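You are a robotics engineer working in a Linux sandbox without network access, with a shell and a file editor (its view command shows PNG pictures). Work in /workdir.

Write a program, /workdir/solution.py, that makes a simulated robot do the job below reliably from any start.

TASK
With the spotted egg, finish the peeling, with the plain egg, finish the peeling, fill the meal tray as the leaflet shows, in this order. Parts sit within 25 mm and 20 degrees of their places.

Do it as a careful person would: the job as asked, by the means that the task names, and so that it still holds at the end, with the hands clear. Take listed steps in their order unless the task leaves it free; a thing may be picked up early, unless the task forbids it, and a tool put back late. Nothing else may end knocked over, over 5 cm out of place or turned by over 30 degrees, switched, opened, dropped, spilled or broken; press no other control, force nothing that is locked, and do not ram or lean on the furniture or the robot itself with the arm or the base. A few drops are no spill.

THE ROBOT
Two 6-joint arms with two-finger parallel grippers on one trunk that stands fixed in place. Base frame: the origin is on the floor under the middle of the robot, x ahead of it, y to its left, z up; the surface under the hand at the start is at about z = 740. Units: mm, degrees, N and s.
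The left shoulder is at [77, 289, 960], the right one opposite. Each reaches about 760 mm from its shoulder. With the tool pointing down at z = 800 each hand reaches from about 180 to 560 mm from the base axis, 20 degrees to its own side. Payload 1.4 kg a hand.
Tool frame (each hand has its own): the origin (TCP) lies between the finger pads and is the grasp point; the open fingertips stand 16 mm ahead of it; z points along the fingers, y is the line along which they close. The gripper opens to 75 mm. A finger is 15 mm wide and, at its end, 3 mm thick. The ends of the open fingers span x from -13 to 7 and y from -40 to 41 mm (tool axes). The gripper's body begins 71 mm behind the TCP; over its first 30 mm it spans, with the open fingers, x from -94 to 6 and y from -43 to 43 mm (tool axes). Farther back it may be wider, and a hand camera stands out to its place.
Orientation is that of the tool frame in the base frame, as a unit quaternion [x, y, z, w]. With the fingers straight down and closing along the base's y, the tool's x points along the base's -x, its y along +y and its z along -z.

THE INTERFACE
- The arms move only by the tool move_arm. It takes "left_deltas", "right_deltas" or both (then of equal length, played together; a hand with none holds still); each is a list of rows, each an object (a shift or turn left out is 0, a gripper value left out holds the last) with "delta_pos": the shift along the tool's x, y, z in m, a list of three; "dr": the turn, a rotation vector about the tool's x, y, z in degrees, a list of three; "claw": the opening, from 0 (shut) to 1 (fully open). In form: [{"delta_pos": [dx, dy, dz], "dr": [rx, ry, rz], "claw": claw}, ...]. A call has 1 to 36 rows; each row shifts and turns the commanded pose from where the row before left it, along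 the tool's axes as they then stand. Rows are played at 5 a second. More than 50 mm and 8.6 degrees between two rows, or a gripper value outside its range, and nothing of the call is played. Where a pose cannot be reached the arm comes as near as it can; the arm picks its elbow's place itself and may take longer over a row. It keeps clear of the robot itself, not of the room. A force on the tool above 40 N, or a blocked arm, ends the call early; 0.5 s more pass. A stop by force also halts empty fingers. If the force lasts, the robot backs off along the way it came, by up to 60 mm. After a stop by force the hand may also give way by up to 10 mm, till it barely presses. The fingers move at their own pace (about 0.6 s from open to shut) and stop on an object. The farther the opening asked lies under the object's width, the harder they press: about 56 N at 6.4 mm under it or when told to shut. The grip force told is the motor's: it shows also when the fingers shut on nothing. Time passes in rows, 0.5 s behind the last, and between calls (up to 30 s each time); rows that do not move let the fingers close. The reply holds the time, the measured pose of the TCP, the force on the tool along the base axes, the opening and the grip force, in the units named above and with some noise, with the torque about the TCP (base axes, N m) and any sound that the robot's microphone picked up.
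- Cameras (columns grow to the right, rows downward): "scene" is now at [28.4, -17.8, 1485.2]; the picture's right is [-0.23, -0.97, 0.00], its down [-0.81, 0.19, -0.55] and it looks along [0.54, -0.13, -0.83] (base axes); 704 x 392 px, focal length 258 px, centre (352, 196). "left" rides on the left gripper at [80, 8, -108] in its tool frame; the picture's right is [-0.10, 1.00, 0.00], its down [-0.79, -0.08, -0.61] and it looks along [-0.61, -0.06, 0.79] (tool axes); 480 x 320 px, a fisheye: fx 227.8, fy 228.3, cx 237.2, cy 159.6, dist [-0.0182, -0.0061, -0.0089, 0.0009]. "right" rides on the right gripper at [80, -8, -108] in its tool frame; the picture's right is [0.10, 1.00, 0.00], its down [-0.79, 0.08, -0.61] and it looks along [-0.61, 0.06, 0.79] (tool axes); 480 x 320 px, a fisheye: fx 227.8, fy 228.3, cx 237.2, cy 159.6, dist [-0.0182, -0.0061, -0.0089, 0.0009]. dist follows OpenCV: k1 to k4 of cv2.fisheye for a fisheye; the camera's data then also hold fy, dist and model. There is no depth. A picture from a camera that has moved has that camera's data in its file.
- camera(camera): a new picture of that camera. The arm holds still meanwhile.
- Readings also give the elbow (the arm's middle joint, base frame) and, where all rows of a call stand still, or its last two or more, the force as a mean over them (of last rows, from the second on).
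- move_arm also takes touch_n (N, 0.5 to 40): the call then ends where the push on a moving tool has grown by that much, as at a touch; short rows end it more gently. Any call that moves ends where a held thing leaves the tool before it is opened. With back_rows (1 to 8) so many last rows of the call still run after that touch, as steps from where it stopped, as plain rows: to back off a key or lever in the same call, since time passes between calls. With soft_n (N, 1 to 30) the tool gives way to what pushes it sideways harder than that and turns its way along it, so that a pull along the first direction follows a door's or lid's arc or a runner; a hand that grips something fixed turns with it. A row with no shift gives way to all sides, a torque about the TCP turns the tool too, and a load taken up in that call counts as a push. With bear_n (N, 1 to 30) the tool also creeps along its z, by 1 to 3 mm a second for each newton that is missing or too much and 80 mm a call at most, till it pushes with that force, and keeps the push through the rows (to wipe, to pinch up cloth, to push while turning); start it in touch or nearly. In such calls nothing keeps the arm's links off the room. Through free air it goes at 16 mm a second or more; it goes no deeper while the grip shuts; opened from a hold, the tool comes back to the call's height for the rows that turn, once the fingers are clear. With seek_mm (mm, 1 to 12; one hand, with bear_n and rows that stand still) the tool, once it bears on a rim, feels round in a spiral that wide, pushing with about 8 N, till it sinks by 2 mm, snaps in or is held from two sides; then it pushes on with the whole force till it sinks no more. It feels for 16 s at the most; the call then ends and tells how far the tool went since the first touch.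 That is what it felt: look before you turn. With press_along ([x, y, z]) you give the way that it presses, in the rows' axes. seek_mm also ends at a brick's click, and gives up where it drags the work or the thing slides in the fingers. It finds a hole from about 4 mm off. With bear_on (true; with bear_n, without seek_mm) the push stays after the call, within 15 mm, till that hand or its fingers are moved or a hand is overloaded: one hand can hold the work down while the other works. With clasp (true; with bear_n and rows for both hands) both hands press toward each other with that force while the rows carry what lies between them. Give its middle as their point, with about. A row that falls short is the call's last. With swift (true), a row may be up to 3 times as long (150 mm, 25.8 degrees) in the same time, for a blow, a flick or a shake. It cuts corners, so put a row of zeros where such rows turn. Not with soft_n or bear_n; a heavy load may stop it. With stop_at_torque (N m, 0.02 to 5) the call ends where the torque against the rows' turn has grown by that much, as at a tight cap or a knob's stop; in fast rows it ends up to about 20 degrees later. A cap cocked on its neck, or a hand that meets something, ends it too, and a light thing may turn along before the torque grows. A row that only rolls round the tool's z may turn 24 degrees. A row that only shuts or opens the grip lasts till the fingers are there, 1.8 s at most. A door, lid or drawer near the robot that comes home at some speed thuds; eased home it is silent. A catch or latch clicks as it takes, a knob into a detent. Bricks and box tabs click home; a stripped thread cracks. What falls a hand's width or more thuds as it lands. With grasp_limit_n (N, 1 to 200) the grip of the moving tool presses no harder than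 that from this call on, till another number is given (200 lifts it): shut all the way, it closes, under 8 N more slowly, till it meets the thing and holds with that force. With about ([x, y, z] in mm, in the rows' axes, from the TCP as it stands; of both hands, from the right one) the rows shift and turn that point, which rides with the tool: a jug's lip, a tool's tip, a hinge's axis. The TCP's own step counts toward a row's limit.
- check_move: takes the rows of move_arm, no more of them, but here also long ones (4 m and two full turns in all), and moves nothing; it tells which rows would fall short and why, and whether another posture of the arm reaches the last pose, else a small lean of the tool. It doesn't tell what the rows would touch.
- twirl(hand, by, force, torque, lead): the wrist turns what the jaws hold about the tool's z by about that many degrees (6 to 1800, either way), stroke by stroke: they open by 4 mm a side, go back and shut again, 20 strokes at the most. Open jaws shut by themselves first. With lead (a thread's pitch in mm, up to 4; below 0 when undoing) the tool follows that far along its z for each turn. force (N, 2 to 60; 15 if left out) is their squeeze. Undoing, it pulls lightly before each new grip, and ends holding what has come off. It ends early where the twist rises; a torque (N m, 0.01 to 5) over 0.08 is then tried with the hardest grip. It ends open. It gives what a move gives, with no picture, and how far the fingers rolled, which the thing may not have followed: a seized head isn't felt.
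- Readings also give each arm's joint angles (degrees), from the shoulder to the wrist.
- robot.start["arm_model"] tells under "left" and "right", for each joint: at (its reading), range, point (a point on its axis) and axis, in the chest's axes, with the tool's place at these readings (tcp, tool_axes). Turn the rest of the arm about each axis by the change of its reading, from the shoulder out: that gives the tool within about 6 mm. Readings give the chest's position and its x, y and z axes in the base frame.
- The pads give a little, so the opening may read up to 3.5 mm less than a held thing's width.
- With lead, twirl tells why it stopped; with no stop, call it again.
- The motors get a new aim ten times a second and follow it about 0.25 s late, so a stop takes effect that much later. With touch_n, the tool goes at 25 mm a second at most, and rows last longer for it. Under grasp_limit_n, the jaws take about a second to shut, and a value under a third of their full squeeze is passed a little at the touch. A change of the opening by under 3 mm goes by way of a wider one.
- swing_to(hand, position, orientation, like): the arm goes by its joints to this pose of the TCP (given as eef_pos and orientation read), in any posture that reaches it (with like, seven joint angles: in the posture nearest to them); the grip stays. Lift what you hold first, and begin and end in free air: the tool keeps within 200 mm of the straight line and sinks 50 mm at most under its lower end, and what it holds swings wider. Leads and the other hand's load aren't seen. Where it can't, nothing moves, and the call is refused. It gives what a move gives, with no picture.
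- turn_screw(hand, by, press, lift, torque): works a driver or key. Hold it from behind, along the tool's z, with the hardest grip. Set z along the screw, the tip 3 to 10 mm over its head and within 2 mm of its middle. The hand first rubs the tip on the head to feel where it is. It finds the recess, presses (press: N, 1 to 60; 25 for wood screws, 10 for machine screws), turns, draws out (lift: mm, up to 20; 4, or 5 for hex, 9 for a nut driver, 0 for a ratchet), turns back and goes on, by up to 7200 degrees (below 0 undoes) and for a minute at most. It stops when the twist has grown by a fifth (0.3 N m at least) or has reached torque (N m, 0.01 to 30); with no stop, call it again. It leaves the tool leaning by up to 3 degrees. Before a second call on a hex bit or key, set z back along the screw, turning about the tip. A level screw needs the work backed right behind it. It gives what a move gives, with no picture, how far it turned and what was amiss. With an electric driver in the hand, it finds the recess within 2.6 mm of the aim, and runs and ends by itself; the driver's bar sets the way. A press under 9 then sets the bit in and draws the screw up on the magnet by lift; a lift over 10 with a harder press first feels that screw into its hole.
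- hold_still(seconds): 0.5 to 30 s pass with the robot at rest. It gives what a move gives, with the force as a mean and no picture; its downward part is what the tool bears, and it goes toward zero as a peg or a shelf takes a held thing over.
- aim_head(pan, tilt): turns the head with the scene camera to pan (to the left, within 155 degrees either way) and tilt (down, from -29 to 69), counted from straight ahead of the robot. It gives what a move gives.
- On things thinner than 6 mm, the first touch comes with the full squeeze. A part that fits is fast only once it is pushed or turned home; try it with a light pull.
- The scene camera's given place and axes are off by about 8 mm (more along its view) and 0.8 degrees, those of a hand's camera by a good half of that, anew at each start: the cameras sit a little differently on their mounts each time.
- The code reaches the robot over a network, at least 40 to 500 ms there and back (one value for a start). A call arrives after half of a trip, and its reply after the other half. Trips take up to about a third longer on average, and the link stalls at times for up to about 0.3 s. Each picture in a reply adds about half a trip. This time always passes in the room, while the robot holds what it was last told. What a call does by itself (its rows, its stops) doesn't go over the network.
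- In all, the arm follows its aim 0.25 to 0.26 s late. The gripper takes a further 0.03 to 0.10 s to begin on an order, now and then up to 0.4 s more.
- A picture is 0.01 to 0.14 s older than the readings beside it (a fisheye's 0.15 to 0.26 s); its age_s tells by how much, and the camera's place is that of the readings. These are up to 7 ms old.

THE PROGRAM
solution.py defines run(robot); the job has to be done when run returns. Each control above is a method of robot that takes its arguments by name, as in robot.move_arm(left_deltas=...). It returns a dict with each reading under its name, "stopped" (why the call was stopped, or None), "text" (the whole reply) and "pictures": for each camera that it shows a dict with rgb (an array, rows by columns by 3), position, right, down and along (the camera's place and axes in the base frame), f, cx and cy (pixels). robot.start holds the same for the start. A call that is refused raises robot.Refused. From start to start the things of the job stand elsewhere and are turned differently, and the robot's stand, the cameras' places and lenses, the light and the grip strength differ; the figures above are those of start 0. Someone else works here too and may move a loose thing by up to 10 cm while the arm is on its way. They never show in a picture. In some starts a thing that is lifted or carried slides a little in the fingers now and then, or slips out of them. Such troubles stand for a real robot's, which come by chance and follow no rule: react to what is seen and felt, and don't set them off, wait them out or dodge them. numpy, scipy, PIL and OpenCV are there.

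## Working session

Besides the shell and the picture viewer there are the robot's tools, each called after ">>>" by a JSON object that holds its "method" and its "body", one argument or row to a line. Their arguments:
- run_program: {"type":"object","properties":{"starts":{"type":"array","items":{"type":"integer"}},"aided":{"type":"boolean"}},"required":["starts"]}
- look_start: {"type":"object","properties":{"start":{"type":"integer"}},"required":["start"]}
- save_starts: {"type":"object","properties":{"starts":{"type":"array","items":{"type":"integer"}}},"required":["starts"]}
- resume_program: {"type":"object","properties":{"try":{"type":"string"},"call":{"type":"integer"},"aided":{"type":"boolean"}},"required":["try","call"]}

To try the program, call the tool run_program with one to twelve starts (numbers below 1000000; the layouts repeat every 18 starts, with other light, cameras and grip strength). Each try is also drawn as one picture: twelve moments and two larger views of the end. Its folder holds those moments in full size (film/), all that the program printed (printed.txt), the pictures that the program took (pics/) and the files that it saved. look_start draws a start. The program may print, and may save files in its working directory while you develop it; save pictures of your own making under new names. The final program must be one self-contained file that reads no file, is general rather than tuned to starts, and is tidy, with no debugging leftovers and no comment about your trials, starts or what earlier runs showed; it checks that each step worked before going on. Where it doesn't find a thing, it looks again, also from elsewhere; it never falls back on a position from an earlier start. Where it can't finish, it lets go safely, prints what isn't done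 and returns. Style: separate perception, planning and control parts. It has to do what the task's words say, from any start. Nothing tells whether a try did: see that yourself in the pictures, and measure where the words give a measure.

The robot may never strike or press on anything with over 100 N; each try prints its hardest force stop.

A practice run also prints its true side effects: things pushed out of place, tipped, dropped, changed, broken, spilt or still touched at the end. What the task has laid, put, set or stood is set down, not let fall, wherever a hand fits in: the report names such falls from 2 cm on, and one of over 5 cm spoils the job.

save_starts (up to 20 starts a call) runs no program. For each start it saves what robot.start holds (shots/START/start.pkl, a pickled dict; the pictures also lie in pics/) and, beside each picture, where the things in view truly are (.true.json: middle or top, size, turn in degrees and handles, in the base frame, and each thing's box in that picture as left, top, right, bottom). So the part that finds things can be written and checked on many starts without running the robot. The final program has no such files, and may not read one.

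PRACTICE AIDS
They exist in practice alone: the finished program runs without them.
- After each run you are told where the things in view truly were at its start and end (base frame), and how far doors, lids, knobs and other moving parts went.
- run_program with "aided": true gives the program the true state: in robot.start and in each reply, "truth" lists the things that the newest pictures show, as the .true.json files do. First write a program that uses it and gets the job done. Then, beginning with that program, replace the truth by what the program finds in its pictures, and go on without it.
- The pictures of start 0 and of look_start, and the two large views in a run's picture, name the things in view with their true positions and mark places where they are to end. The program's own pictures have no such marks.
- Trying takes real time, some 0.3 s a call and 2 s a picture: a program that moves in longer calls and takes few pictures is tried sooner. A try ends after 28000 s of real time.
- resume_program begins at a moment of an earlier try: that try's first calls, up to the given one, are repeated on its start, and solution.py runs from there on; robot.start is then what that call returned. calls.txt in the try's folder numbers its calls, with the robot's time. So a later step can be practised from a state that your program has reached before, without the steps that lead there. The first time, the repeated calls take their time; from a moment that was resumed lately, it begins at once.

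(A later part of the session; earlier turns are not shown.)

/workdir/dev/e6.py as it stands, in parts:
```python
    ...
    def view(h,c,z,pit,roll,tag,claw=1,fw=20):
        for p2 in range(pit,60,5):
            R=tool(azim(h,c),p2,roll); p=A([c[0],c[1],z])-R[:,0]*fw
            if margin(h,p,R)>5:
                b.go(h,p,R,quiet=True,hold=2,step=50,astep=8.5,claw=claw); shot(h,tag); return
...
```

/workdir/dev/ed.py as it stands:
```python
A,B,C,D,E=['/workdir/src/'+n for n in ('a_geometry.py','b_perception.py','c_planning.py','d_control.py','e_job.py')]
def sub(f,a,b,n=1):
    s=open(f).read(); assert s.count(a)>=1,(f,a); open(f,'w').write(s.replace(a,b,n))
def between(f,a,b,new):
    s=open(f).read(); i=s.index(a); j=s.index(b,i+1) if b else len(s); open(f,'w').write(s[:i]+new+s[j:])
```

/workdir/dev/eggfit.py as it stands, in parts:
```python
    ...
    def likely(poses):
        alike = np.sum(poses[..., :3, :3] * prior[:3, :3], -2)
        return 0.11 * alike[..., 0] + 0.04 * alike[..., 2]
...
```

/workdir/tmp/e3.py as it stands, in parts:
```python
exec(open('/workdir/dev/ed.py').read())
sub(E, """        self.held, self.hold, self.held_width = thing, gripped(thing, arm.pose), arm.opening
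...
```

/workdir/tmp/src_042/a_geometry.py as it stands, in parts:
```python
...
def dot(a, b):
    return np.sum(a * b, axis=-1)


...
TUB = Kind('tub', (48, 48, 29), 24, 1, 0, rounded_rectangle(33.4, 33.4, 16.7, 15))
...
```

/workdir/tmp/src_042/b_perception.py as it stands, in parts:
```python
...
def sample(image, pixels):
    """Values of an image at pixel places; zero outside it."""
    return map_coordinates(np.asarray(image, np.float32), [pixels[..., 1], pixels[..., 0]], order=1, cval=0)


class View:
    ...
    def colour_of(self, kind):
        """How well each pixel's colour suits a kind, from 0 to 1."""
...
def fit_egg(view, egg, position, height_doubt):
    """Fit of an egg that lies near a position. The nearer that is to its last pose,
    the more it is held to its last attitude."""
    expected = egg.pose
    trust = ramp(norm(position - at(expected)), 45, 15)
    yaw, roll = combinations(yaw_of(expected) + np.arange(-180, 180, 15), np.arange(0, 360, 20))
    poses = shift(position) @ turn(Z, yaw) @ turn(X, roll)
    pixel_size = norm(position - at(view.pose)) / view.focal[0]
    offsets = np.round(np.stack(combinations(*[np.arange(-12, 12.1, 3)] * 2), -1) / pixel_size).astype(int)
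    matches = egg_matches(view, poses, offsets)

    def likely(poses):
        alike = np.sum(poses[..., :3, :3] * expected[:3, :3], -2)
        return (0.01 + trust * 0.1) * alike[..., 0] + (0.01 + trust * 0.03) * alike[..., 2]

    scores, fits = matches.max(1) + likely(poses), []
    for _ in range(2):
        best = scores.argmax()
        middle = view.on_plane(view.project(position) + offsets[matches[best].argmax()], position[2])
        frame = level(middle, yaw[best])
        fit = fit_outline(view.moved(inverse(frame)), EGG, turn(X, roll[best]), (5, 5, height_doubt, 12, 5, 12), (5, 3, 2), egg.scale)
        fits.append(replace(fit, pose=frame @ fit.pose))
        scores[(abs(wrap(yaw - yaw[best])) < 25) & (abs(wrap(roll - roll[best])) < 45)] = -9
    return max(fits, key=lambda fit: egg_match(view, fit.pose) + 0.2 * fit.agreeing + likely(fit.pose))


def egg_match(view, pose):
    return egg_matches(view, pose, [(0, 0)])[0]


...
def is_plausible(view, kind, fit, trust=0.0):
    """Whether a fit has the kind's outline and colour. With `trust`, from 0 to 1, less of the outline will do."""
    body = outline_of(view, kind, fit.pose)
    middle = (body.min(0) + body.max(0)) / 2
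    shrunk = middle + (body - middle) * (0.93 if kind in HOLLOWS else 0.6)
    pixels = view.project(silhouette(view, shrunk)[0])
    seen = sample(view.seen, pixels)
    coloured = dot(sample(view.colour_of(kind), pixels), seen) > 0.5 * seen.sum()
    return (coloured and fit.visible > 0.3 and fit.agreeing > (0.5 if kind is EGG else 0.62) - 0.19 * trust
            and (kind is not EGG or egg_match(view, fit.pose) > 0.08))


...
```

```bash
cd /workdir && cat > tmp/e.py <<'EOF'
exec(open('dev/ed.py').read())
sub(B,'''    scores, fits = matches.max(1) + likely(poses), []
    for _ in range(2):
        best = scores.argmax()
''','''    scores, fits = matches.max(1), []
    for weight in (1, 1, 0, 0):
        best = np.argmax(scores + weight * likely(poses))
''')
sub(B,"egg_match(view, fit.pose) + 0.2 * fit.agreeing + likely(fit.pose))","egg_match(view, fit.pose) + 0.4 * fit.agreeing + likely(fit.pose))")
sub(B,"coloured = dot(sample(view.colour_of(kind), pixels), seen) > 0.5 * seen.sum()","coloured = dot(sample(view.colour_of(kind), pixels), seen) > (0.35 if kind is TUB else 0.5) * seen.sum()")
EOF
python tmp/e.py; grep -vE "area" runs/041_start29/trace.txt | awk '$1>=575 && $1<=631' | sed 's/bias \[[^]]*\] //' | cut -c1-260; awk '$1>=415 && $1<=427' runs/041_start29/moves.txt | cut -c1-260
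```

```text
575 t973 look#81 l[546, 28, 831](r556 c33 l24 t0) by [-1.1 -0.2  0.3] tray(-5,-10,0;-1) tub(-3,-10,0;0) cpu0.8
575 t973 SERVED tub [-2.6 -0.2 75.1]
575 t973 plan cpu15.6 9.1 r[502, -272, 775](r442 c44 l35 t0) -> r[618, 29, 773](r647 c-11 l43 t8) gap9
579 t1000 look#82 r[499, -272, 831](r439 c44 l34 t0) by [ 1.8 -0.4  0.3] plat(3,7,0;5) tang(2,1,0;0) cpu0.3
584 t1016 look#83 r[486, -261, 802](r427 c43 l34 t0) by [ 0.6 -0.4  0.2] plat(3,8,0;5) tang(4,1,0;0) cpu0.3
586 t1019 down r[489, -261, 778](r431 c43 l35 t0) miss [ 1.3 -0.3  3.2 -0.  -0.5 -0.1]
589 t1024 grip 15 r[487, -260, 773](r428 c43 l34 t0) opening 47.3 force 11.4
593 t1032 look#84 r[616, 28, 818](r645 c-11 l42 t9) by [-1.6  0.4  0.4] tray(9,-11,0;4) tub(6,-10,0;0) temp(14,-6,0;3) held tang(7,-4,-1;0) same cpu0.8
601 t1044 let go 58.5
603 t1045 look#85 r[629, 36, 837](r660 c-2 l45 t7) by [ 3.8 -0.   0. ] tang(20,3,-0;0) temp(23,-6,0;4) cpu0.8
603 t1045 plan cpu1.2 11.3 l[637, 58, 774](r625 c1 l34 t20) -> l[626, 40, 774](r623 c2 l35 t8) gap9
607 t1062 look#86 l[612, 52, 828](r605 c3 l35 t19) by [0.8 0.  0. ] tang(-5,-8,-0;0) tub(-3,-8,0;0) cpu0.4
607 t1062 SETBACK no way to get at the tangerine
610 t1067 let go 85.1
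610 t1067 SERVED tangerine [-13.8   8.3 -29.7]
610 t1067 plan cpu0.0 None
613 t1070 look#87 l[390, 48, 875](r414 c0 l15 t1) by [-2.2  0.8 -0.5] tray(-6,-10,0;-0) spot(-4,-11,-0;-4)~-1 plai(-4,-11,-0;-8)~3 cpu1.2
613 t1070 plan cpu0.0 None
616 t1074 look#88 l[433, -13, 876](r486 c0 l15 t0) by [ 0.5 -0.1  0.2] tray(-5,-12,0;-0) firs(-4,-11,-1;-0) spot(-3,-12,-0;-4)~-1 plai(-4,-11,-0;-5)~4 cpu1.8
616 t1074 plan cpu0.0 None
619 t1078 look#89 l[421, -44, 861](r498 c0 l24 t0) by [-0.4  0.1  0.2] tray(-6,-12,0;-0) seco(-5,-13,-1;-1) spot(-4,-12,-0;-4)~-1 plai(-4,-12,-0;-4)~5 cpu1.4
619 t1078 plan cpu0.0 None
623 t1092 look#90 r[563, -93, 862](r543 c0 l24 t0) by [-3.8 -0.2 -0.3] tray(-4,-9,0;5) plat(15,-1,0;5) temp(-3,-1,0;4) firs(-1,-10,-1;5) cpu1.6
623 t1092 plan cpu0.0 None
627 t1106 look#91 l[481, 67, 875](r481 c0 l15 t0) by [ 1.1  0.1 -0.1] tray(-4,-8,0;-0) dish(-1,-11,0;-1) tub(-3,-9,0;0) plai(-3,-7,-0;-4)~5 spot(-3,-8,-0;-3)~0 cpu1.5
627 t1106 plan cpu0.0 None
630 t1110 look#92 l[536, 83, 876](r522 c0 l24 t0) by [ 1.  -0.   0.4] tray(-3,-4,0;0) dish(-1,-6,0;-1) tang(-2,-5,-0;0) tub(-2,-5,0;0) plai(-1,-6,-0;-4)~6 cpu1.5
631 t1116 end pics 94 cpu 209
415 5 l[483, 29, 816](r502 c-56 l10 t-8) cmd-read [ 0.2  0.2  3.8 -0.5  0.1 -0.1] trim [0. 0. 4. 0. 0. 0.] open 43.1 F [0.2, -1.5, -1.1] j [32.2, 67.8, 0.0, 34.3, 75.4, 76.3, -56.1]
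416 1 l[483, 29, 816](r502 c-56 l10 t-8) cmd-read [ 0.2  0.   4.  -0.5  0.1 -0.1] trim [0. 0. 4. 0. 0. 0.] open 43.1 F [-0.2, 0.8, -0.9] j [32.2, 67.9, 0.0, 34.3, 75.5, 76.3, -56.1]
418 1 l[484, 33, 812](r500 c-57 l12 t-8) cmd-read [ 2.4 -2.6  9.6 -0.9 -0.8 -0.2] trim [ 0.2  0.   4.  -0.5  0.1 -0.1] open 43.1 F [-2.7, 0.9, -1.0] j [31.2, 67.2, 0.0, 36.9, 73.9, 74.4, -57.6]
419 2 l[485, 32, 797](r502 c-57 l12 t-8) cmd-read [ 1.1 -1.7  7.9 -0.7 -0.5 -0.1] trim [ 0.2  0.   4.  -0.5  0.1 -0.1] open 43.1 F [1.5, -1.0, -0.6] j [31.2, 67.6, 0.0, 39.4, 70.7, 74.4, -57.6]
420 1 l[487, 30, 798](r505 c-57 l12 t-8) cmd-read [-0.2 -0.8  7.  -0.5 -0.5  0.1] trim [ 1.  -1.6  4.  -0.7 -0.4 -0.1] open 43.1 F [2.2, -1.2, -0.7] j [31.3, 67.3, 0.0, 39.7, 69.8, 74.3, -57.7]
421 5 l[484, 29, 772](r503 c-57 l12 t-8) cmd-read [ 1.6  0.5  5.1 -0.4 -0.6  0.5] trim [-0.2 -0.8  7.  -0.5 -0.5  0.1] open 43.1 F [-0.5, 0.4, 0.9] j [31.5, 67.7, 0.0, 44.8, 64.5, 74.4, -57.6]
422 3 l[485, 31, 772](r502 c-57 l12 t-8) cmd-read [ 1.  -0.8  5.1 -0.2 -0.6  0.4] trim [-0.2 -0.8  7.  -0.5 -0.5  0.1] open 48.3 F [-0.3, -0.8, 0.1] j [31.3, 67.5, 0.0, 45.3, 64.2, 74.3, -57.7]
423 7 l[513, 18, 841](r533 c-58 l15 t-2) cmd-read [-20.1  12.2  -3.2   2.7   4.9  -0.1] trim [-0.2 -0.8  7.  -0.5 -0.5  0.1] open 48.3 F [-2.7, 1.1, -0.7] j [30.9, 70.4, 0.0, 23.5, 76.8, 74.3, -58.1]
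424 2 l[513, 18, 842](r533 c-58 l16 t-2) cmd-read [-19.6  12.1  -3.8   2.8   5.   -0. ] trim [0. 0. 0. 0. 0. 0.] open 74.4 F [-1.3, 0.7, 0.4] j [31.0, 69.6, 0.0, 24.9, 76.1, 74.3, -58.1]
425 2 l[513, 18, 842](r533 c-58 l16 t-2) cmd-read [ 0.   0.  -0.1  0.   0.   0. ] trim [0. 0. 0. 0. 0. 0.] open 74.4 F [-1.5, 0.8, 0.4] j [31.0, 69.6, 0.0, 24.9, 76.1, 74.3, -58.1]
426 3 l[513, 18, 842](r533 c-58 l16 t-2) cmd-read [-0.1  0.  -0.1  0.   0.   0. ] trim [0. 0. 0. 0. 0. 0.] open 74.4 F [-0.8, 0.1, -0.4] j [31.0, 69.6, 0.0, 24.9, 76.1, 74.3, -58.1]
427 2 l[513, 18, 842](r533 c-58 l16 t-2) cmd-read [-0.1  0.  -0.1  0.   0.   0. ] trim [0. 0. 0. 0. 0. 0.] open 74.4 F [-0.5, 0.6, -0.7] j [31.0, 69.6, 0.0, 24.9, 76.1, 74.3, -58.1]
```

```bash
cd /workdir && grep -vE "area|plan cpu0.0 None" runs/041_start28/trace.txt | awk '$1>=0 && $1<=275' | sed 's/bias \[[^]]*\] //' | cut -c1-215
```

```text
  4 t9 survey cpu3.9 dish(5,5,0;1) tray(4,8,0;-0) plat(5,12,0;-0) firs(6,11,-0;1) seco(7,11,-0;-0) tub(7,11,0;0) spot(2,-75,0;46)~-4 plai(13,89,0;21)~-4 temp(9,8,0;4) tang(7,11,0;0) leaflet [757.6 -30.9  -7.2]
  7 t18 look#0 l[505, 240, 876](r448 c0 l14 t0) by [-1.   0.1  0.8] dish(-3,-2,0;-1) plai(-2,-3,0;-3)~-25 spot(0,-2,0;2)~-23 cpu1.0
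  7 t18 plan cpu1.1 7.0 l[538, 270, 772](r478 c-10 l7 t-11) -> l[567, 249, 772](r509 c-8 l9 t7) gap9
 10 t23 look#1 l[540, 280, 829](r480 c-11 l8 t-11) by [ 0.   0.1 -0.1] dish(-2,2,0;-1) spot(-0,0,0;1)~-23 plai(-2,0,0;-1)~-25 cpu0.9
 14 t30 look#2 l[540, 279, 802](r480 c-12 l8 t-12) by [0.6 0.1 0. ] dish(-2,-1,0;-1) spot(0,-2,0;2)~-23 plai(-2,-2,0;-1)~-24 cpu0.8
 16 t35 down l[538, 271, 772](r479 c-11 l8 t-12) miss [ 0.5  1.4  0.8 -0.2  0.   0.1]
 18 t38 grip 20 l[538, 271, 769](r478 c-10 l7 t-12) opening 43.6 force 16.3
 22 t44 look#3 l[566, 255, 819](r508 c-9 l9 t7) by [-0.8 -0.4 -0.1] dish(-2,-1,0;-1) plai(-2,-2,0;-0)~-24 held spot(0,-2,-1;0)~14 [-1.9 -0.2 -1.  -1.4  2.9  2.1] cpu0.6
 33 t62 scoured l[578, 252, 771](r520 c-9 l13 t6) -1/3/-2(43.6) 8/1/-2(43.6) -3/-0/-1(43.6) 10/-2/-1(43.6) -2/-4/-1(43.6) 2/-3/-2(43.6) 1/-1/4(43.4)
 36 t66 look#4 l[566, 255, 818](r508 c-9 l9 t7) by [-0.2  0.1  0. ] dish(-1,-0,0;-1) plai(-1,-1,0;0)~-24 held spot(1,-2,-2;0)~12 [-0.2  0.1  0.7  0.2  1.9  0.4] cpu0.5
 39 t73 look#5 l[515, 280, 812](r455 c-91 l13 t6) by [ 0.4  0.9 -0.7] dish(3,3,0;-1) held spot(2,-1,-2;-0)~13 [-0.1  0.1  1.2  0.7  0.3  0.3] cpu0.3
 45 t84 let go 58.9
 47 t85 look#6 l[515, 283, 820](r455 c-92 l15 t6) by [ 0. -0. -0.] dish(3,3,0;-1) spot(3,-1,0;0)~-22 plai(2,0,0;-0)~-25 cpu0.9
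 47 t85 RUB spotted egg [0. 1. 1.] up [-0.2 -3.2  9.5]
 47 t85 plan cpu0.8 15.5 l[530, 274, 775](r470 c-94 l-15 t-5) -> l[585, 295, 775](r525 c-71 l53 t2) gap9
 50 t91 look#7 l[537, 273, 829](r477 c-94 l-14 t-5) by [-2.1 -0.5  0. ] dish(-1,-1,0;-1) spot(-0,-2,0;0)~-23 cpu0.7
 54 t96 look#8 l[529, 274, 805](r469 c-94 l-16 t-6) by [ 0.5  0.  -0. ] dish(-1,-0,0;-1) spot(-0,-1,0;-0)~-24 cpu0.4
 55 t99 down l[528, 273, 776](r468 c-94 l-16 t-6) miss [ 0.8 -1.4  1.3  0.1  0.1 -0.2]
 60 t106 grip 20 l[527, 274, 776](r468 c-94 l-15 t-5) opening 43.1 force 15.8
 64 t114 look#9 l[579, 291, 820](r519 c-71 l52 t1) by [ 2.3 -0.2  0.9] dish(2,2,0;-0) held spot(1,4,3;-2)~12 [-0.1  0.3 -3.  -0.2 -7.8 -0.3] cpu0.6
 73 t129 scoured l[585, 294, 779](r525 c-71 l51 t1) 2/-4/1(43.1) 13/-5/1(43.1) -0/-5/1(43.2) 12/-5/1(43.2) -2/-4/2(43.2) -0/-4/1(43.2) 1/-1/4(43.2)
 76 t132 look#10 l[577, 291, 809](r517 c-71 l51 t0) by [0. 0. 0.] dish(1,1,0;-1) held spot(1,2,3;-1)~11 same cpu0.5
 86 t149 scoured l[584, 293, 778](r524 c-71 l50 t1) 1/-3/2(43.0) 6/-7/1(43.0) -1/-8/1(43.0) 6/-7/0(43.0) 1/-7/1(43.0) 2/-7/0(43.0) 1/-1/3(43.0)
 89 t152 look#11 l[576, 292, 812](r516 c-71 l51 t0) by [-0.4 -0.   0.1] dish(1,2,0;-1) held spot(1,3,2;-2)~11 same cpu0.5
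 92 t159 look#12 l[518, 265, 816](r459 c-86 l-13 t13) by [-1.3 -0.   0.2] dish(0,-2,0;-1) held spot(2,-3,-2;-1)~9 [-0.6 -0.2  4.   1.9  9.7 -0.6] cpu0.3
 98 t169 let go 58.5
100 t170 look#13 l[506, 263, 843](r447 c-85 l-12 t18) by [-0.2 -0.1 -0.2] dish(-0,-1,0;-1) spot(1,-1,0;-1)~22 plai(-1,-3,0;2)~-24 cpu1.0
100 t170 RUB spotted egg [0. 0. 1.] up [-0.3  1.  10. ]
100 t170 plan cpu0.3 0.9 l[521, 264, 766](r462 c-84 l-1 t0) -> l[521, 264, 766](r462 c-84 l-1 t0) gap9
103 t175 look#14 l[521, 262, 826](r462 c-84 l-2 t0) by [ 0.2  0.2 -0.2] dish(1,1,0;-1) spot(1,2,0;-1)~22 plai(-0,-0,0;2)~-24 cpu0.7
107 t181 look#15 l[522, 266, 795](r463 c-84 l-1 t0) by [ 0.7 -0.1 -0. ] dish(1,1,0;-1) spot(1,0,0;-0)~21 cpu0.4
108 t183 down l[521, 264, 776](r462 c-84 l-1 t0) miss [-0.3 -0.9 -1.7 -0.3  0.  -0.2]
110 t187 grip 2 l[520, 266, 774](r461 c-84 l-1 t0) opening 43.4 force 2.8
116 t196 pressed 14.4 l[520, 268, 760](r461 c-84 l-2 t0) opening 45.2
122 t210 grip 2 l[522, 266, 782](r463 c-84 l-1 t0) opening 0.1 force 55.6
122 t210 SETBACK the spotted egg was not between the fingers
127 t218 let go 10.1
130 t224 look#16 l[480, 264, 884](r421 c0 l13 t0) by [-0.1 -0.1  0.6] dish(-4,0,0;-1) spot(-1,-4,0;4)~13 plai(-1,-0,0;0)~27 cpu1.2
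130 t224 plan cpu5.1 24.4 l[597, 195, 774](r547 c-7 l17 t10) -> l[487, 288, 772](r427 c-12 l42 t9) gap8
133 t234 look#17 l[593, 187, 833](r544 c-5 l17 t9) by [-0.3 -0.1  0.1] dish(-1,-2,0;-1) spot(-0,-4,0;1)~2 plai(-0,-1,0;-0)~29 cpu0.8
136 t242 look#18 l[598, 188, 802](r548 c-8 l16 t10) by [ 0.2  0.1 -0.1] dish(0,-1,0;-1) spot(0,-3,0;3)~1 plai(0,-1,0;-0)~29 cpu0.8
139 t248 down l[602, 197, 776](r551 c-9 l17 t10) miss [ 3.2  0.8  2.3 -0.1 -0.9 -0. ]
142 t252 grip 8 l[598, 196, 771](r548 c-9 l16 t9) opening 56.3 force 10.2
147 t260 look#19 l[487, 287, 820](r427 c-14 l52 t5) by [ 2.6 -0.   0. ] dish(0,0,0;-1) held spot(4,-1,-2;4)~7 [ 0.3 -0.   4.5  0.2 13.1 -0.9] cpu0.6
153 t272 let go 63.8
155 t273 look#20 l[489, 283, 827](r429 c-14 l47 t7) by [-0.7 -0.  -0.1] dish(-1,-1,0;-2) spot(2,-2,0;8)~1 cpu0.8
155 t273 RUB spotted egg [0.  0.  0.4] up [-0.7  7.3 -6.8]
155 t273 plan cpu10.4 16.7 l[505, 282, 775](r445 c-14 l0 t10) -> l[491, 288, 771](r430 c-10 l46 t4) gap8
158 t288 look#21 l[502, 273, 831](r442 c-12 l0 t9) by [-0.8  0.2 -0. ] dish(-3,-2,0;-2) spot(-1,-3,0;3)~0 cpu0.7
163 t304 look#22 l[499, 278, 797](r439 c-17 l-7 t10) by [-0.3  0.1 -0. ] dish(-4,1,0;-1) spot(0,-1,0;8)~-111 cpu0.5
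165 t308 down l[505, 286, 775](r445 c-18 l-6 t10) miss [ 1.   1.3  3.8  0.  -0.2  0.1]
168 t314 grip 8 l[503, 286, 768](r443 c-19 l-7 t10) opening 56.2 force 6.4
172 t320 look#23 l[488, 286, 813](r427 c-15 l29 t3) by [ 0.6 -0.1  0.1] dish(-2,1,0;-1) held spot(4,0,-1;-1)~-163 [-0.8  0.3  1.9 -0.5 -3.   4.2] cpu0.3
175 t324 look#24 l[486, 289, 809](r426 c-14 l44 t6) by [1.2 0.  0.1] dish(1,1,0;-1) held spot(3,2,5;-7)~-122 [ -1.4   1.   -3.2   2.3 -21.2   0.5] cpu0.6
178 t329 look#25 l[491, 288, 811](r431 c5 l33 t-1) by [ 0.3  0.  -0.2] dish(-1,-1,0;-2) held spot(2,1,3;-6)~-143 [ 0.2 -0.3  0.4  1.3  3.3 -1.1] cpu0.5
184 t340 let go 69.7
186 t341 look#26 l[498, 286, 817](r437 c5 l37 t0) by [-0.6 -0.2  0.2] dish(-2,-1,0;-1) spot(10,-1,0;7)~-147 cpu1.0
186 t341 RUB spotted egg [0.  0.  0.4] up [-0.1 -2.5  9.7]
186 t341 plan cpu0.3 2.5 l[513, 281, 766](r453 c100 l6 t0) -> l[513, 281, 766](r453 c100 l6 t0) gap9
189 t349 look#27 l[513, 280, 824](r453 c100 l6 t0) by [0.6 0.1 0.1] dish(-2,-2,0;-1) spot(0,-2,0;1)~-75 cpu0.4
189 t349 SETBACK no way to get at the spotted egg
192 t354 let go 85.0
192 t354 plan cpu22.8 32.1 l[504, 282, 771](r444 c94 l-1 t10) -> l[496, 283, 771](r436 c73 l-2 t-10) gap9
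195 t379 look#28 l[514, 281, 826](r453 c94 l0 t9) by [-0.9  0.1 -0.2] dish(-4,-2,0;-1) spot(-2,-2,0;4)~-60 cpu0.4
199 t415 look#29 l[467, 280, 831](r407 c-81 l-6 t28) by [-1.  -0.   0.1] dish(-1,1,0;-1) spot(3,-1,0;-9)~-129 cpu1.0
202 t429 look#30 l[505, 283, 833](r445 c-20 l0 t0) by [ 0.5  0.2 -0. ] dish(-3,1,0;-1) spot(1,-1,0;-5)~-119 cpu0.5
206 t446 look#31 l[503, 285, 803](r443 c-16 l-1 t0) by [ 0.1 -0.   0.1] dish(-3,1,0;-1) spot(1,-1,0;-4)~-119 cpu0.5
207 t449 down l[505, 285, 776](r444 c-16 l0 t0) miss [ 1.5  0.2  1.1 -0.3 -0.1  0.3]
209 t453 grip 8 l[503, 285, 773](r443 c-16 l-1 t0) opening 54.2 force 6.6
213 t460 look#32 l[485, 289, 813](r425 c-9 l42 t12) by [-0.1 -0.4 -0.3] dish(-1,-2,0;-1) held spot(2,-1,1;-10)~-98 same cpu0.6
219 t471 let go 69.7
221 t472 look#33 l[489, 269, 828](r429 c-6 l45 t14) by [0.4 0.1 0.3] dish(-1,-2,0;-1) spot(10,-2,-1;-0)~-84 cpu1.3
221 t472 RUB spotted egg [0.  0.  0.4] up [ 0.6 -2.9  9.6]
221 t472 plan cpu0.3 4.0 l[503, 288, 766](r442 c-79 l2 t0) -> l[503, 288, 766](r442 c-79 l2 t0) gap4
224 t480 look#34 l[503, 288, 822](r442 c-79 l2 t0) by [-0.   0.2 -0. ] dish(-1,0,0;-1) spot(2,-3,-1;6)~-31 cpu0.7
224 t480 SETBACK no way to get at the spotted egg
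227 t484 let go 84.9
227 t484 plan cpu19.4 26.8 l[495, 284, 775](r435 c17 l-6 t0) -> l[491, 291, 770](r430 c-23 l54 t0) gap8
230 t510 look#35 l[495, 284, 828](r435 c17 l-6 t0) by [-1.3 -0.2 -0.3] dish(-5,-1,0;-1) spot(-1,-0,-1;-2)~-37 cpu0.7
234 t530 look#36 l[491, 287, 805](r431 c9 l-6 t0) by [ 0.1 -0.2  0.1] dish(-5,-2,0;-2) spot(-2,-2,-1;-2)~-32 cpu0.6
236 t535 down l[490, 284, 770](r430 c8 l-7 t0) miss [ 0.3 -0.3 -1.5 -0.1  0.3 -0.1]
238 t538 grip 8 l[490, 285, 768](r430 c8 l-7 t0) opening 56.2 force 6.9
242 t546 look#37 l[483, 288, 810](r423 c-9 l46 t1) by [0.8 0.  0.2] dish(0,0,0;-1) held spot(0,1,-0;-5)~-32 same cpu0.6
248 t557 let go 65.7
250 t558 look#38 l[498, 285, 822](r438 c-9 l43 t3) by [0.3 0.2 0.1] dish(-1,-1,0;-1) spot(10,-3,-1;-1)~-33 cpu0.9
250 t558 RUB spotted egg [0.  0.  0.4] up [-0.  -2.7  9.6]
250 t558 plan cpu0.3 5.1 l[511, 288, 767](r450 c-98 l-9 t0) -> l[511, 288, 767](r450 c-98 l-9 t0) gap9
253 t566 look#39 l[508, 289, 818](r448 c-98 l-9 t0) by [-1.3  0.2 -0.1] dish(0,-1,0;-1) spot(2,-2,-1;7)~-32 cpu0.5
258 t573 look#40 l[504, 288, 800](r443 c-90 l-5 t0) by [ 1.  -0.1 -0. ] dish(0,2,0;-1) spot(3,-1,-1;12)~-30 cpu0.4
260 t577 down l[503, 291, 780](r442 c-90 l-6 t0) miss [-0.5  0.9  1.8  0.1 -0.1  0. ]
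264 t582 grip 2 l[505, 289, 777](r445 c-90 l-5 t0) opening 44.4 force 2.8
270 t590 pressed 17.2 l[505, 290, 761](r445 c-90 l-6 t1) opening 43.1
273 t595 let go 58.6
275 t596 look#41 l[504, 290, 814](r444 c-90 l-6 t0) by [-0.5 -0.  -0. ] dish(-0,-0,0;-1) spot(2,-3,-1;12)~-28 cpu0.4
275 t596 RUB spotted egg [ 0.   0.  -0.3] up [ 0.4 -5.5  8.4]
275 t596 PEELED spotted egg True
275 t596 plan cpu1.2 17.9 l[539, 164, 774](r497 c31 l14 t6) -> l[569, 187, 774](r521 c28 l16 t-14) gap4
```

```bash
cd /workdir && cat dev/dish.py; ls runs/041_start28 runs/041_start28/film; python dev/dish.py 4 'SERVED plain' $(cd runs; ls -d 041_*)
```

```text
# dish.py cols run...: the looks that follow each rub, as dish crops
exec(open('/workdir/dev/looks.py').read().split("if __name__")[0])
import re
ims=[]
for run in sys.argv[3:]:
    Ls=load_looks(run); T=open(f'/workdir/runs/{run}/trace.txt').read().split('\n'); last=None
    for l in T:
        m=re.search(r'look#(\d+)',l)
        if m: last=int(m[1])
        if re.search(sys.argv[2],l):
            L=Ls[last]; v,tool,bgr=view_of(L); tb=table_from(L,'after')
            g=ground_grid(at(tb.dish.pose)-5*Z,(100,115),.72)[::-1,::-1]; p=v.project(g).astype(np.float32)
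            im=cv2.remap(bgr,p[...,0],p[...,1],cv2.INTER_CUBIC); cv2.putText(im,'%s:%d %s'%(run.split('t')[-1],last,l.split(' ',3)[-1][:22]),(2,12),0,.45,(255,255,255),1); ims.append(im)
sheet(ims,int(sys.argv[1]))
runs/041_start28:
calls.txt
film
film.png
looks.pkl
moves.txt
pics
printed.txt
solution.py
trace.txt

runs/041_start28/film:
00_0s.png
01_35s.png
02_85s.png
03_122s.png
04_171s.png
05_270s.png
06_413s.png
07_663s.png
08_783s.png
09_926s.png
10_1141s.png
11_1326s.png
```

View /workdir/tmp/a.png

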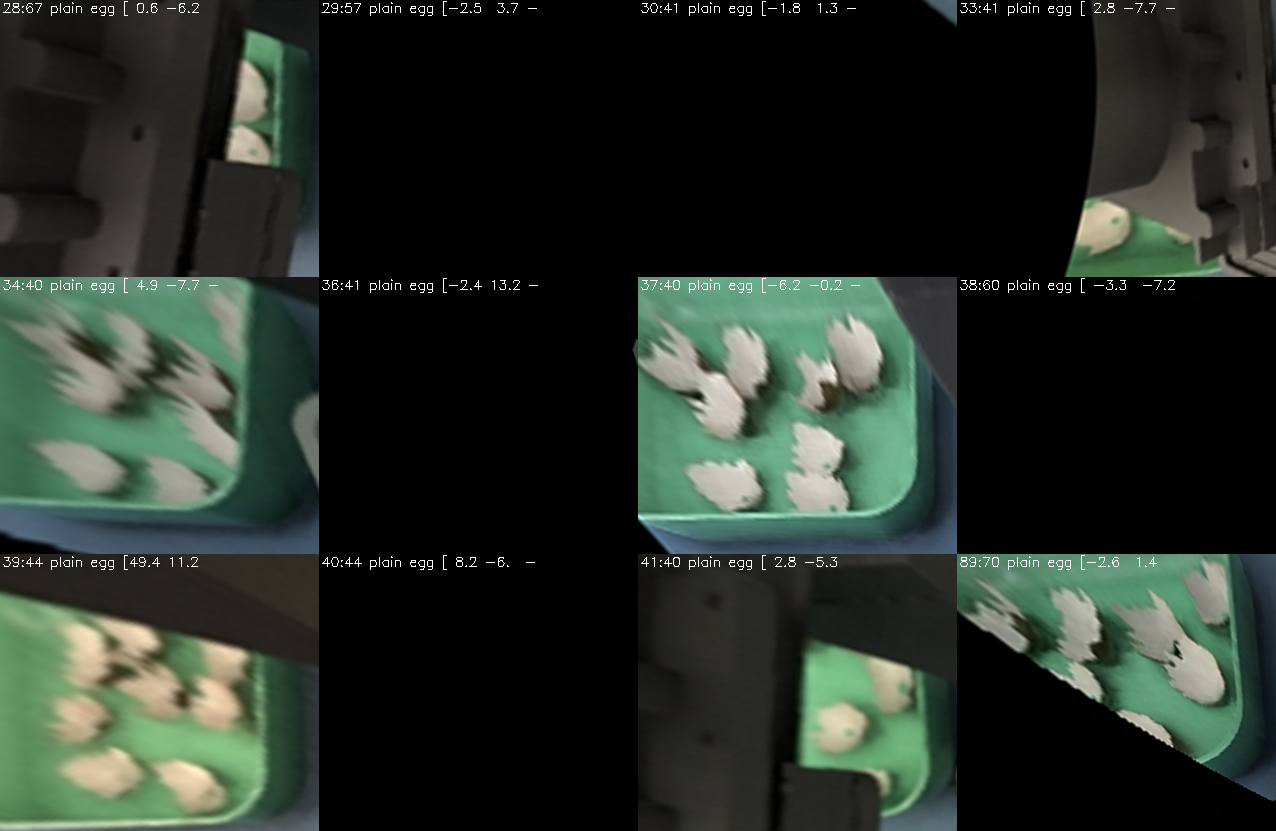

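View /workdir/runs/041_start28/film.png

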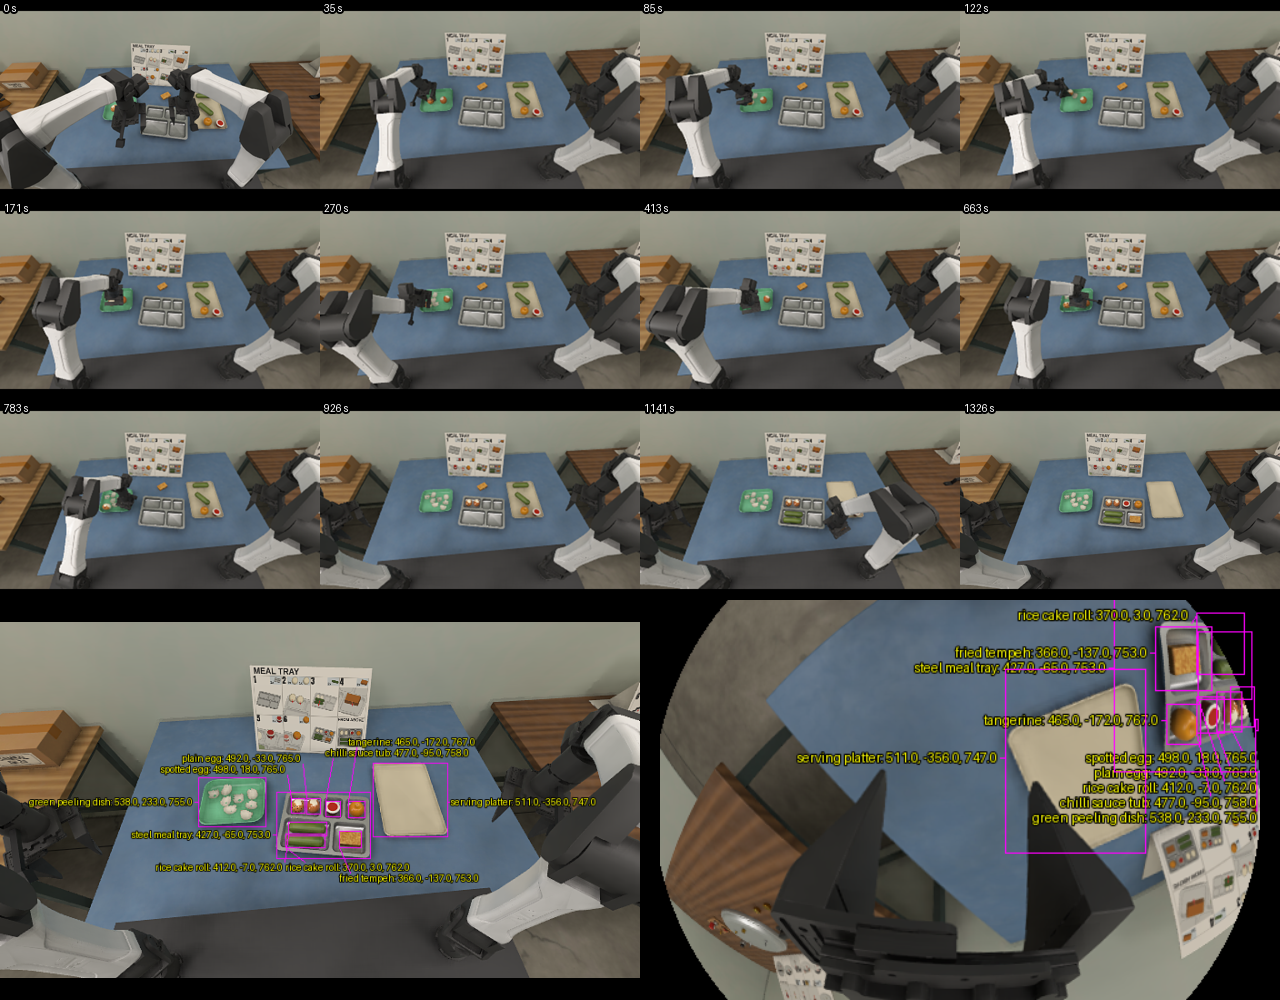

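```bash
cd /workdir && python -c "
import cv2,glob
for f in ['runs/041_start28/film.png','runs/041_start28/film/11_1326s.png']: print(cv2.imread(f).shape)"; ls runs/041_start28/pics | tail -3; cat runs/041_start28/printed.txt
```

```text
(1000, 1280, 3)
(400, 640, 3)
707_left.png
711_right.json
711_right.png
Setback: the spotted egg was not between the fingers
Setback: no way to get at the spotted egg
Setback: no way to get at the spotted egg
Both eggs are peeled and the tray is filled.
```

```bash
cd /workdir && cat > dev/endpics.py <<'EOF'
# endpics.py dish|all cols runs...: enlarged crops of the last film frame
import sys,glob,cv2,numpy as np
ims=[]; what=sys.argv[1]; cols=int(sys.argv[2])
for run in sys.argv[3:]:
    im=cv2.imread(sorted(glob.glob(f'/workdir/runs/{run}/film/*.png'))[-1]); f=im.astype(int)
    g=((f[...,1]>f[...,2]+22)&(f[...,1]>f[...,0]+8)&(f[...,0]>f[...,2]-5)).astype(np.uint8); g=cv2.morphologyEx(g,cv2.MORPH_CLOSE,np.ones((9,9)))
    n,l,st,c=cv2.connectedComponentsWithStats(g); k=1+st[1:,4].argmax(); x,y=c[k].astype(int)
    im=cv2.copyMakeBorder(im,100,100,100,100,0); x+=100; y+=100
    cr=cv2.resize(im[y-36:y+36,x-44:x+44],None,fx=4.8,fy=4.8,interpolation=cv2.INTER_CUBIC) if what=='dish' else cv2.resize(im[y-55:y+85,x-50:x+270],None,fx=2,fy=2,interpolation=cv2.INTER_CUBIC)
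    cv2.putText(cr,run,(3,14),0,.5,(255,255,255),1); ims.append(cr)
while len(ims)%cols: ims.append(0*ims[0])
cv2.imwrite('/workdir/tmp/a.png',np.vstack([np.hstack(ims[i:i+cols]) for i in range(0,len(ims),cols)]))
EOF
python dev/endpics.py dish 3 $(cd runs; ls -d 041_*)
```

```text
(no output)
```

View /workdir/tmp/a.png

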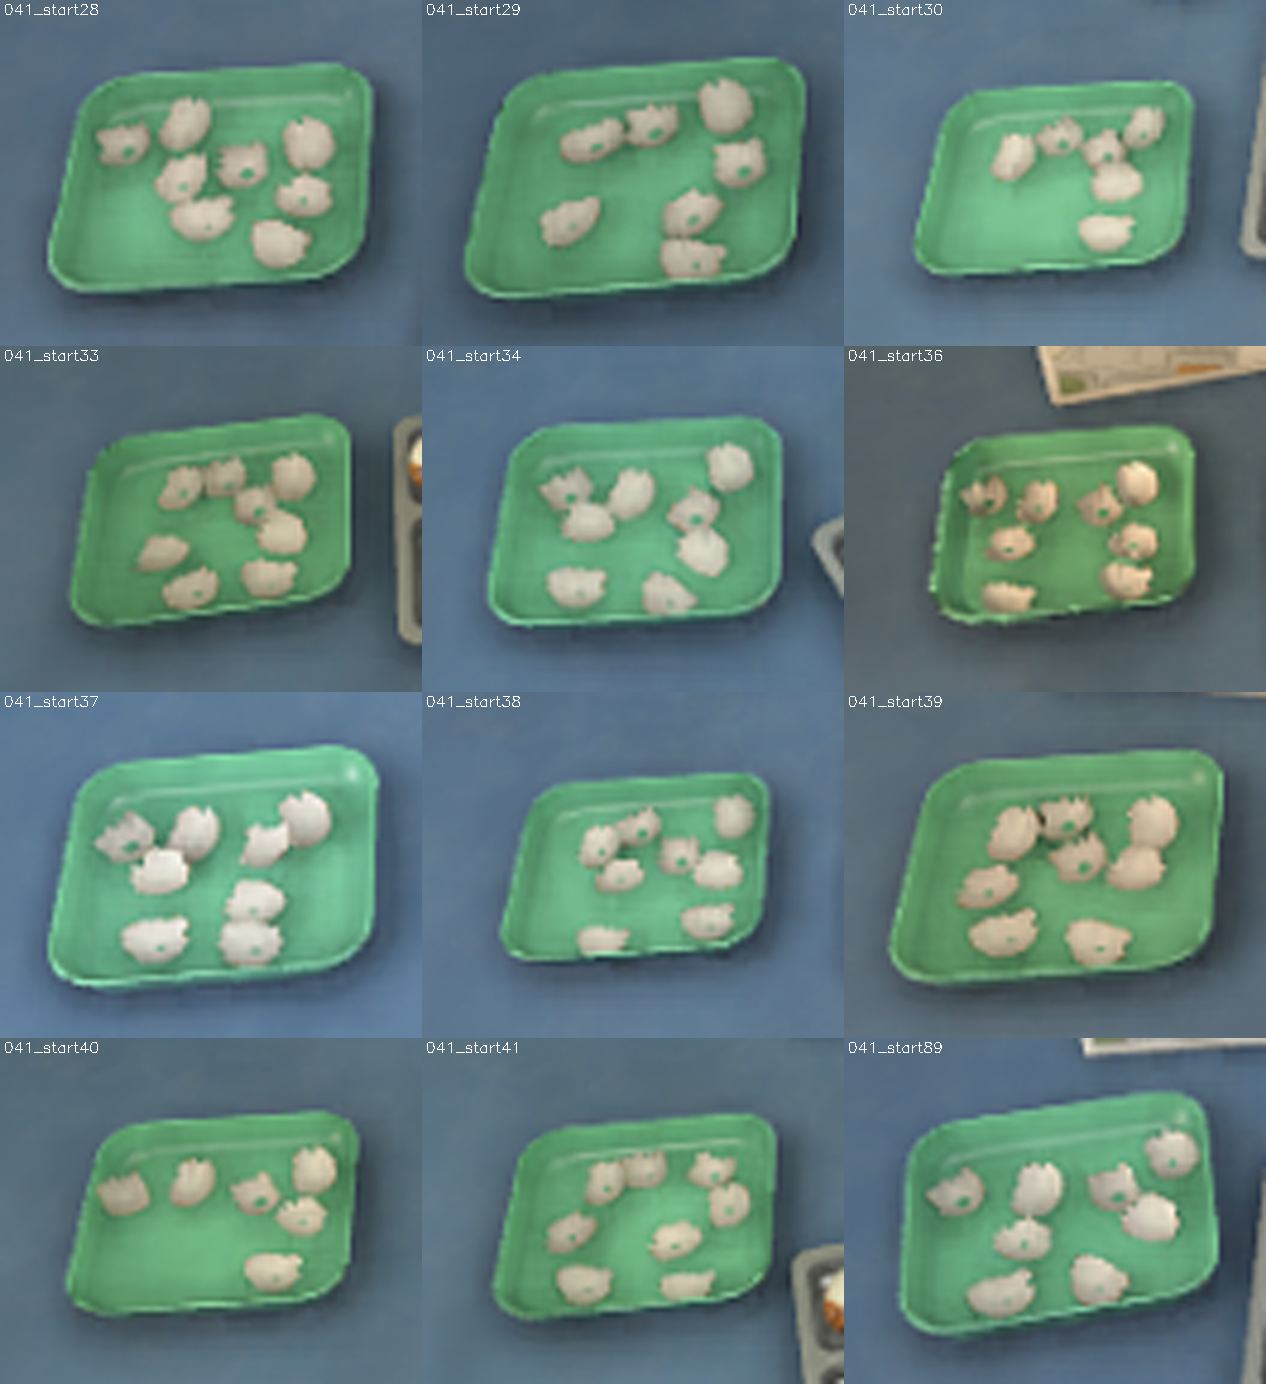

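```bash
cd /workdir && for r in $(cd runs; ls -d 041_*); do echo == $r; grep -E "grip 2 |pressed|PEELED" runs/$r/trace.txt | cut -c1-120 | awk '{printf "%s | ", ($3=="grip")? "g z" substr($7,1,3) " " $(NF-2) : ($3=="pressed")? "p" $4 " " $NF : "DONE " $4; if ($3=="PEELED") print ""}'; done
```

```text
== 041_start28
g z774 43.4 | p14.4 45.2 | g z782 0.1 | g z777 44.4 | p17.2 43.1 | DONE spotted | 
g z775 44.1 | p15.9 45.5 | g z778 46.9 | p14.9 45.5 | DONE plain | 
== 041_start29
g z777 43.0 | p17.3 44.7 | g z780 47.1 | p19.2 41.6 | DONE spotted | 
g z777 43.0 | p18.2 45.7 | g z782 43.8 | p16.2 44.3 | DONE plain | 
== 041_start30
g z779 43.9 | p13.2 43.8 | g z781 47.2 | p15.8 44.8 | DONE spotted | 
g z777 43.2 | p17.7 46.8 | DONE plain | 
== 041_start33
g z774 43.4 | p14.0 44.4 | g z780 46.2 | p19.1 43.6 | DONE spotted | 
g z775 43.3 | p13.5 43.5 | g z777 46.8 | p17.8 44.7 | DONE plain | 
== 041_start34
g z776 43.3 | p15.1 47.8 | DONE spotted | 
g z775 43.8 | p15.8 47.2 | DONE plain | 
== 041_start36
g z776 43.0 | p16.8 46.8 | DONE spotted | 
g z776 42.9 | p15.8 43.3 | g z780 46.2 | p20.3 44.2 | DONE plain | 
== 041_start37
g z775 43.4 | p15.3 46.8 | DONE spotted | 
g z776 43.8 | p16.3 45.5 | g z782 44.9 | p15.8 43.6 | DONE plain | 
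== 041_start38
g z777 43.0 | p12.1 46.0 | DONE spotted | 
g z776 43.1 | p16.3 46.7 | DONE plain | 
== 041_start39
g z775 42.8 | p15.7 44.2 | g z779 46.7 | p18.2 43.8 | DONE spotted | 
g z775 43.1 | p15.2 47.4 | DONE plain | 
== 041_start40
g z776 43.3 | p16.6 44.7 | g z780 44.6 | p16.4 44.6 | DONE spotted | 
g z774 43.2 | p14.5 43.9 | g z780 45.5 | p16.2 45.0 | DONE plain | 
== 041_start41
g z777 43.1 | p17.8 46.2 | DONE spotted | 
g z777 42.8 | p20.2 46.8 | DONE plain | 
== 041_start89
g z777 43.1 | p14.9 43.3 | g z781 46.4 | p13.5 45.6 | DONE spotted | 
g z776 43.4 | p15.5 47.3 | DONE plain | 
```

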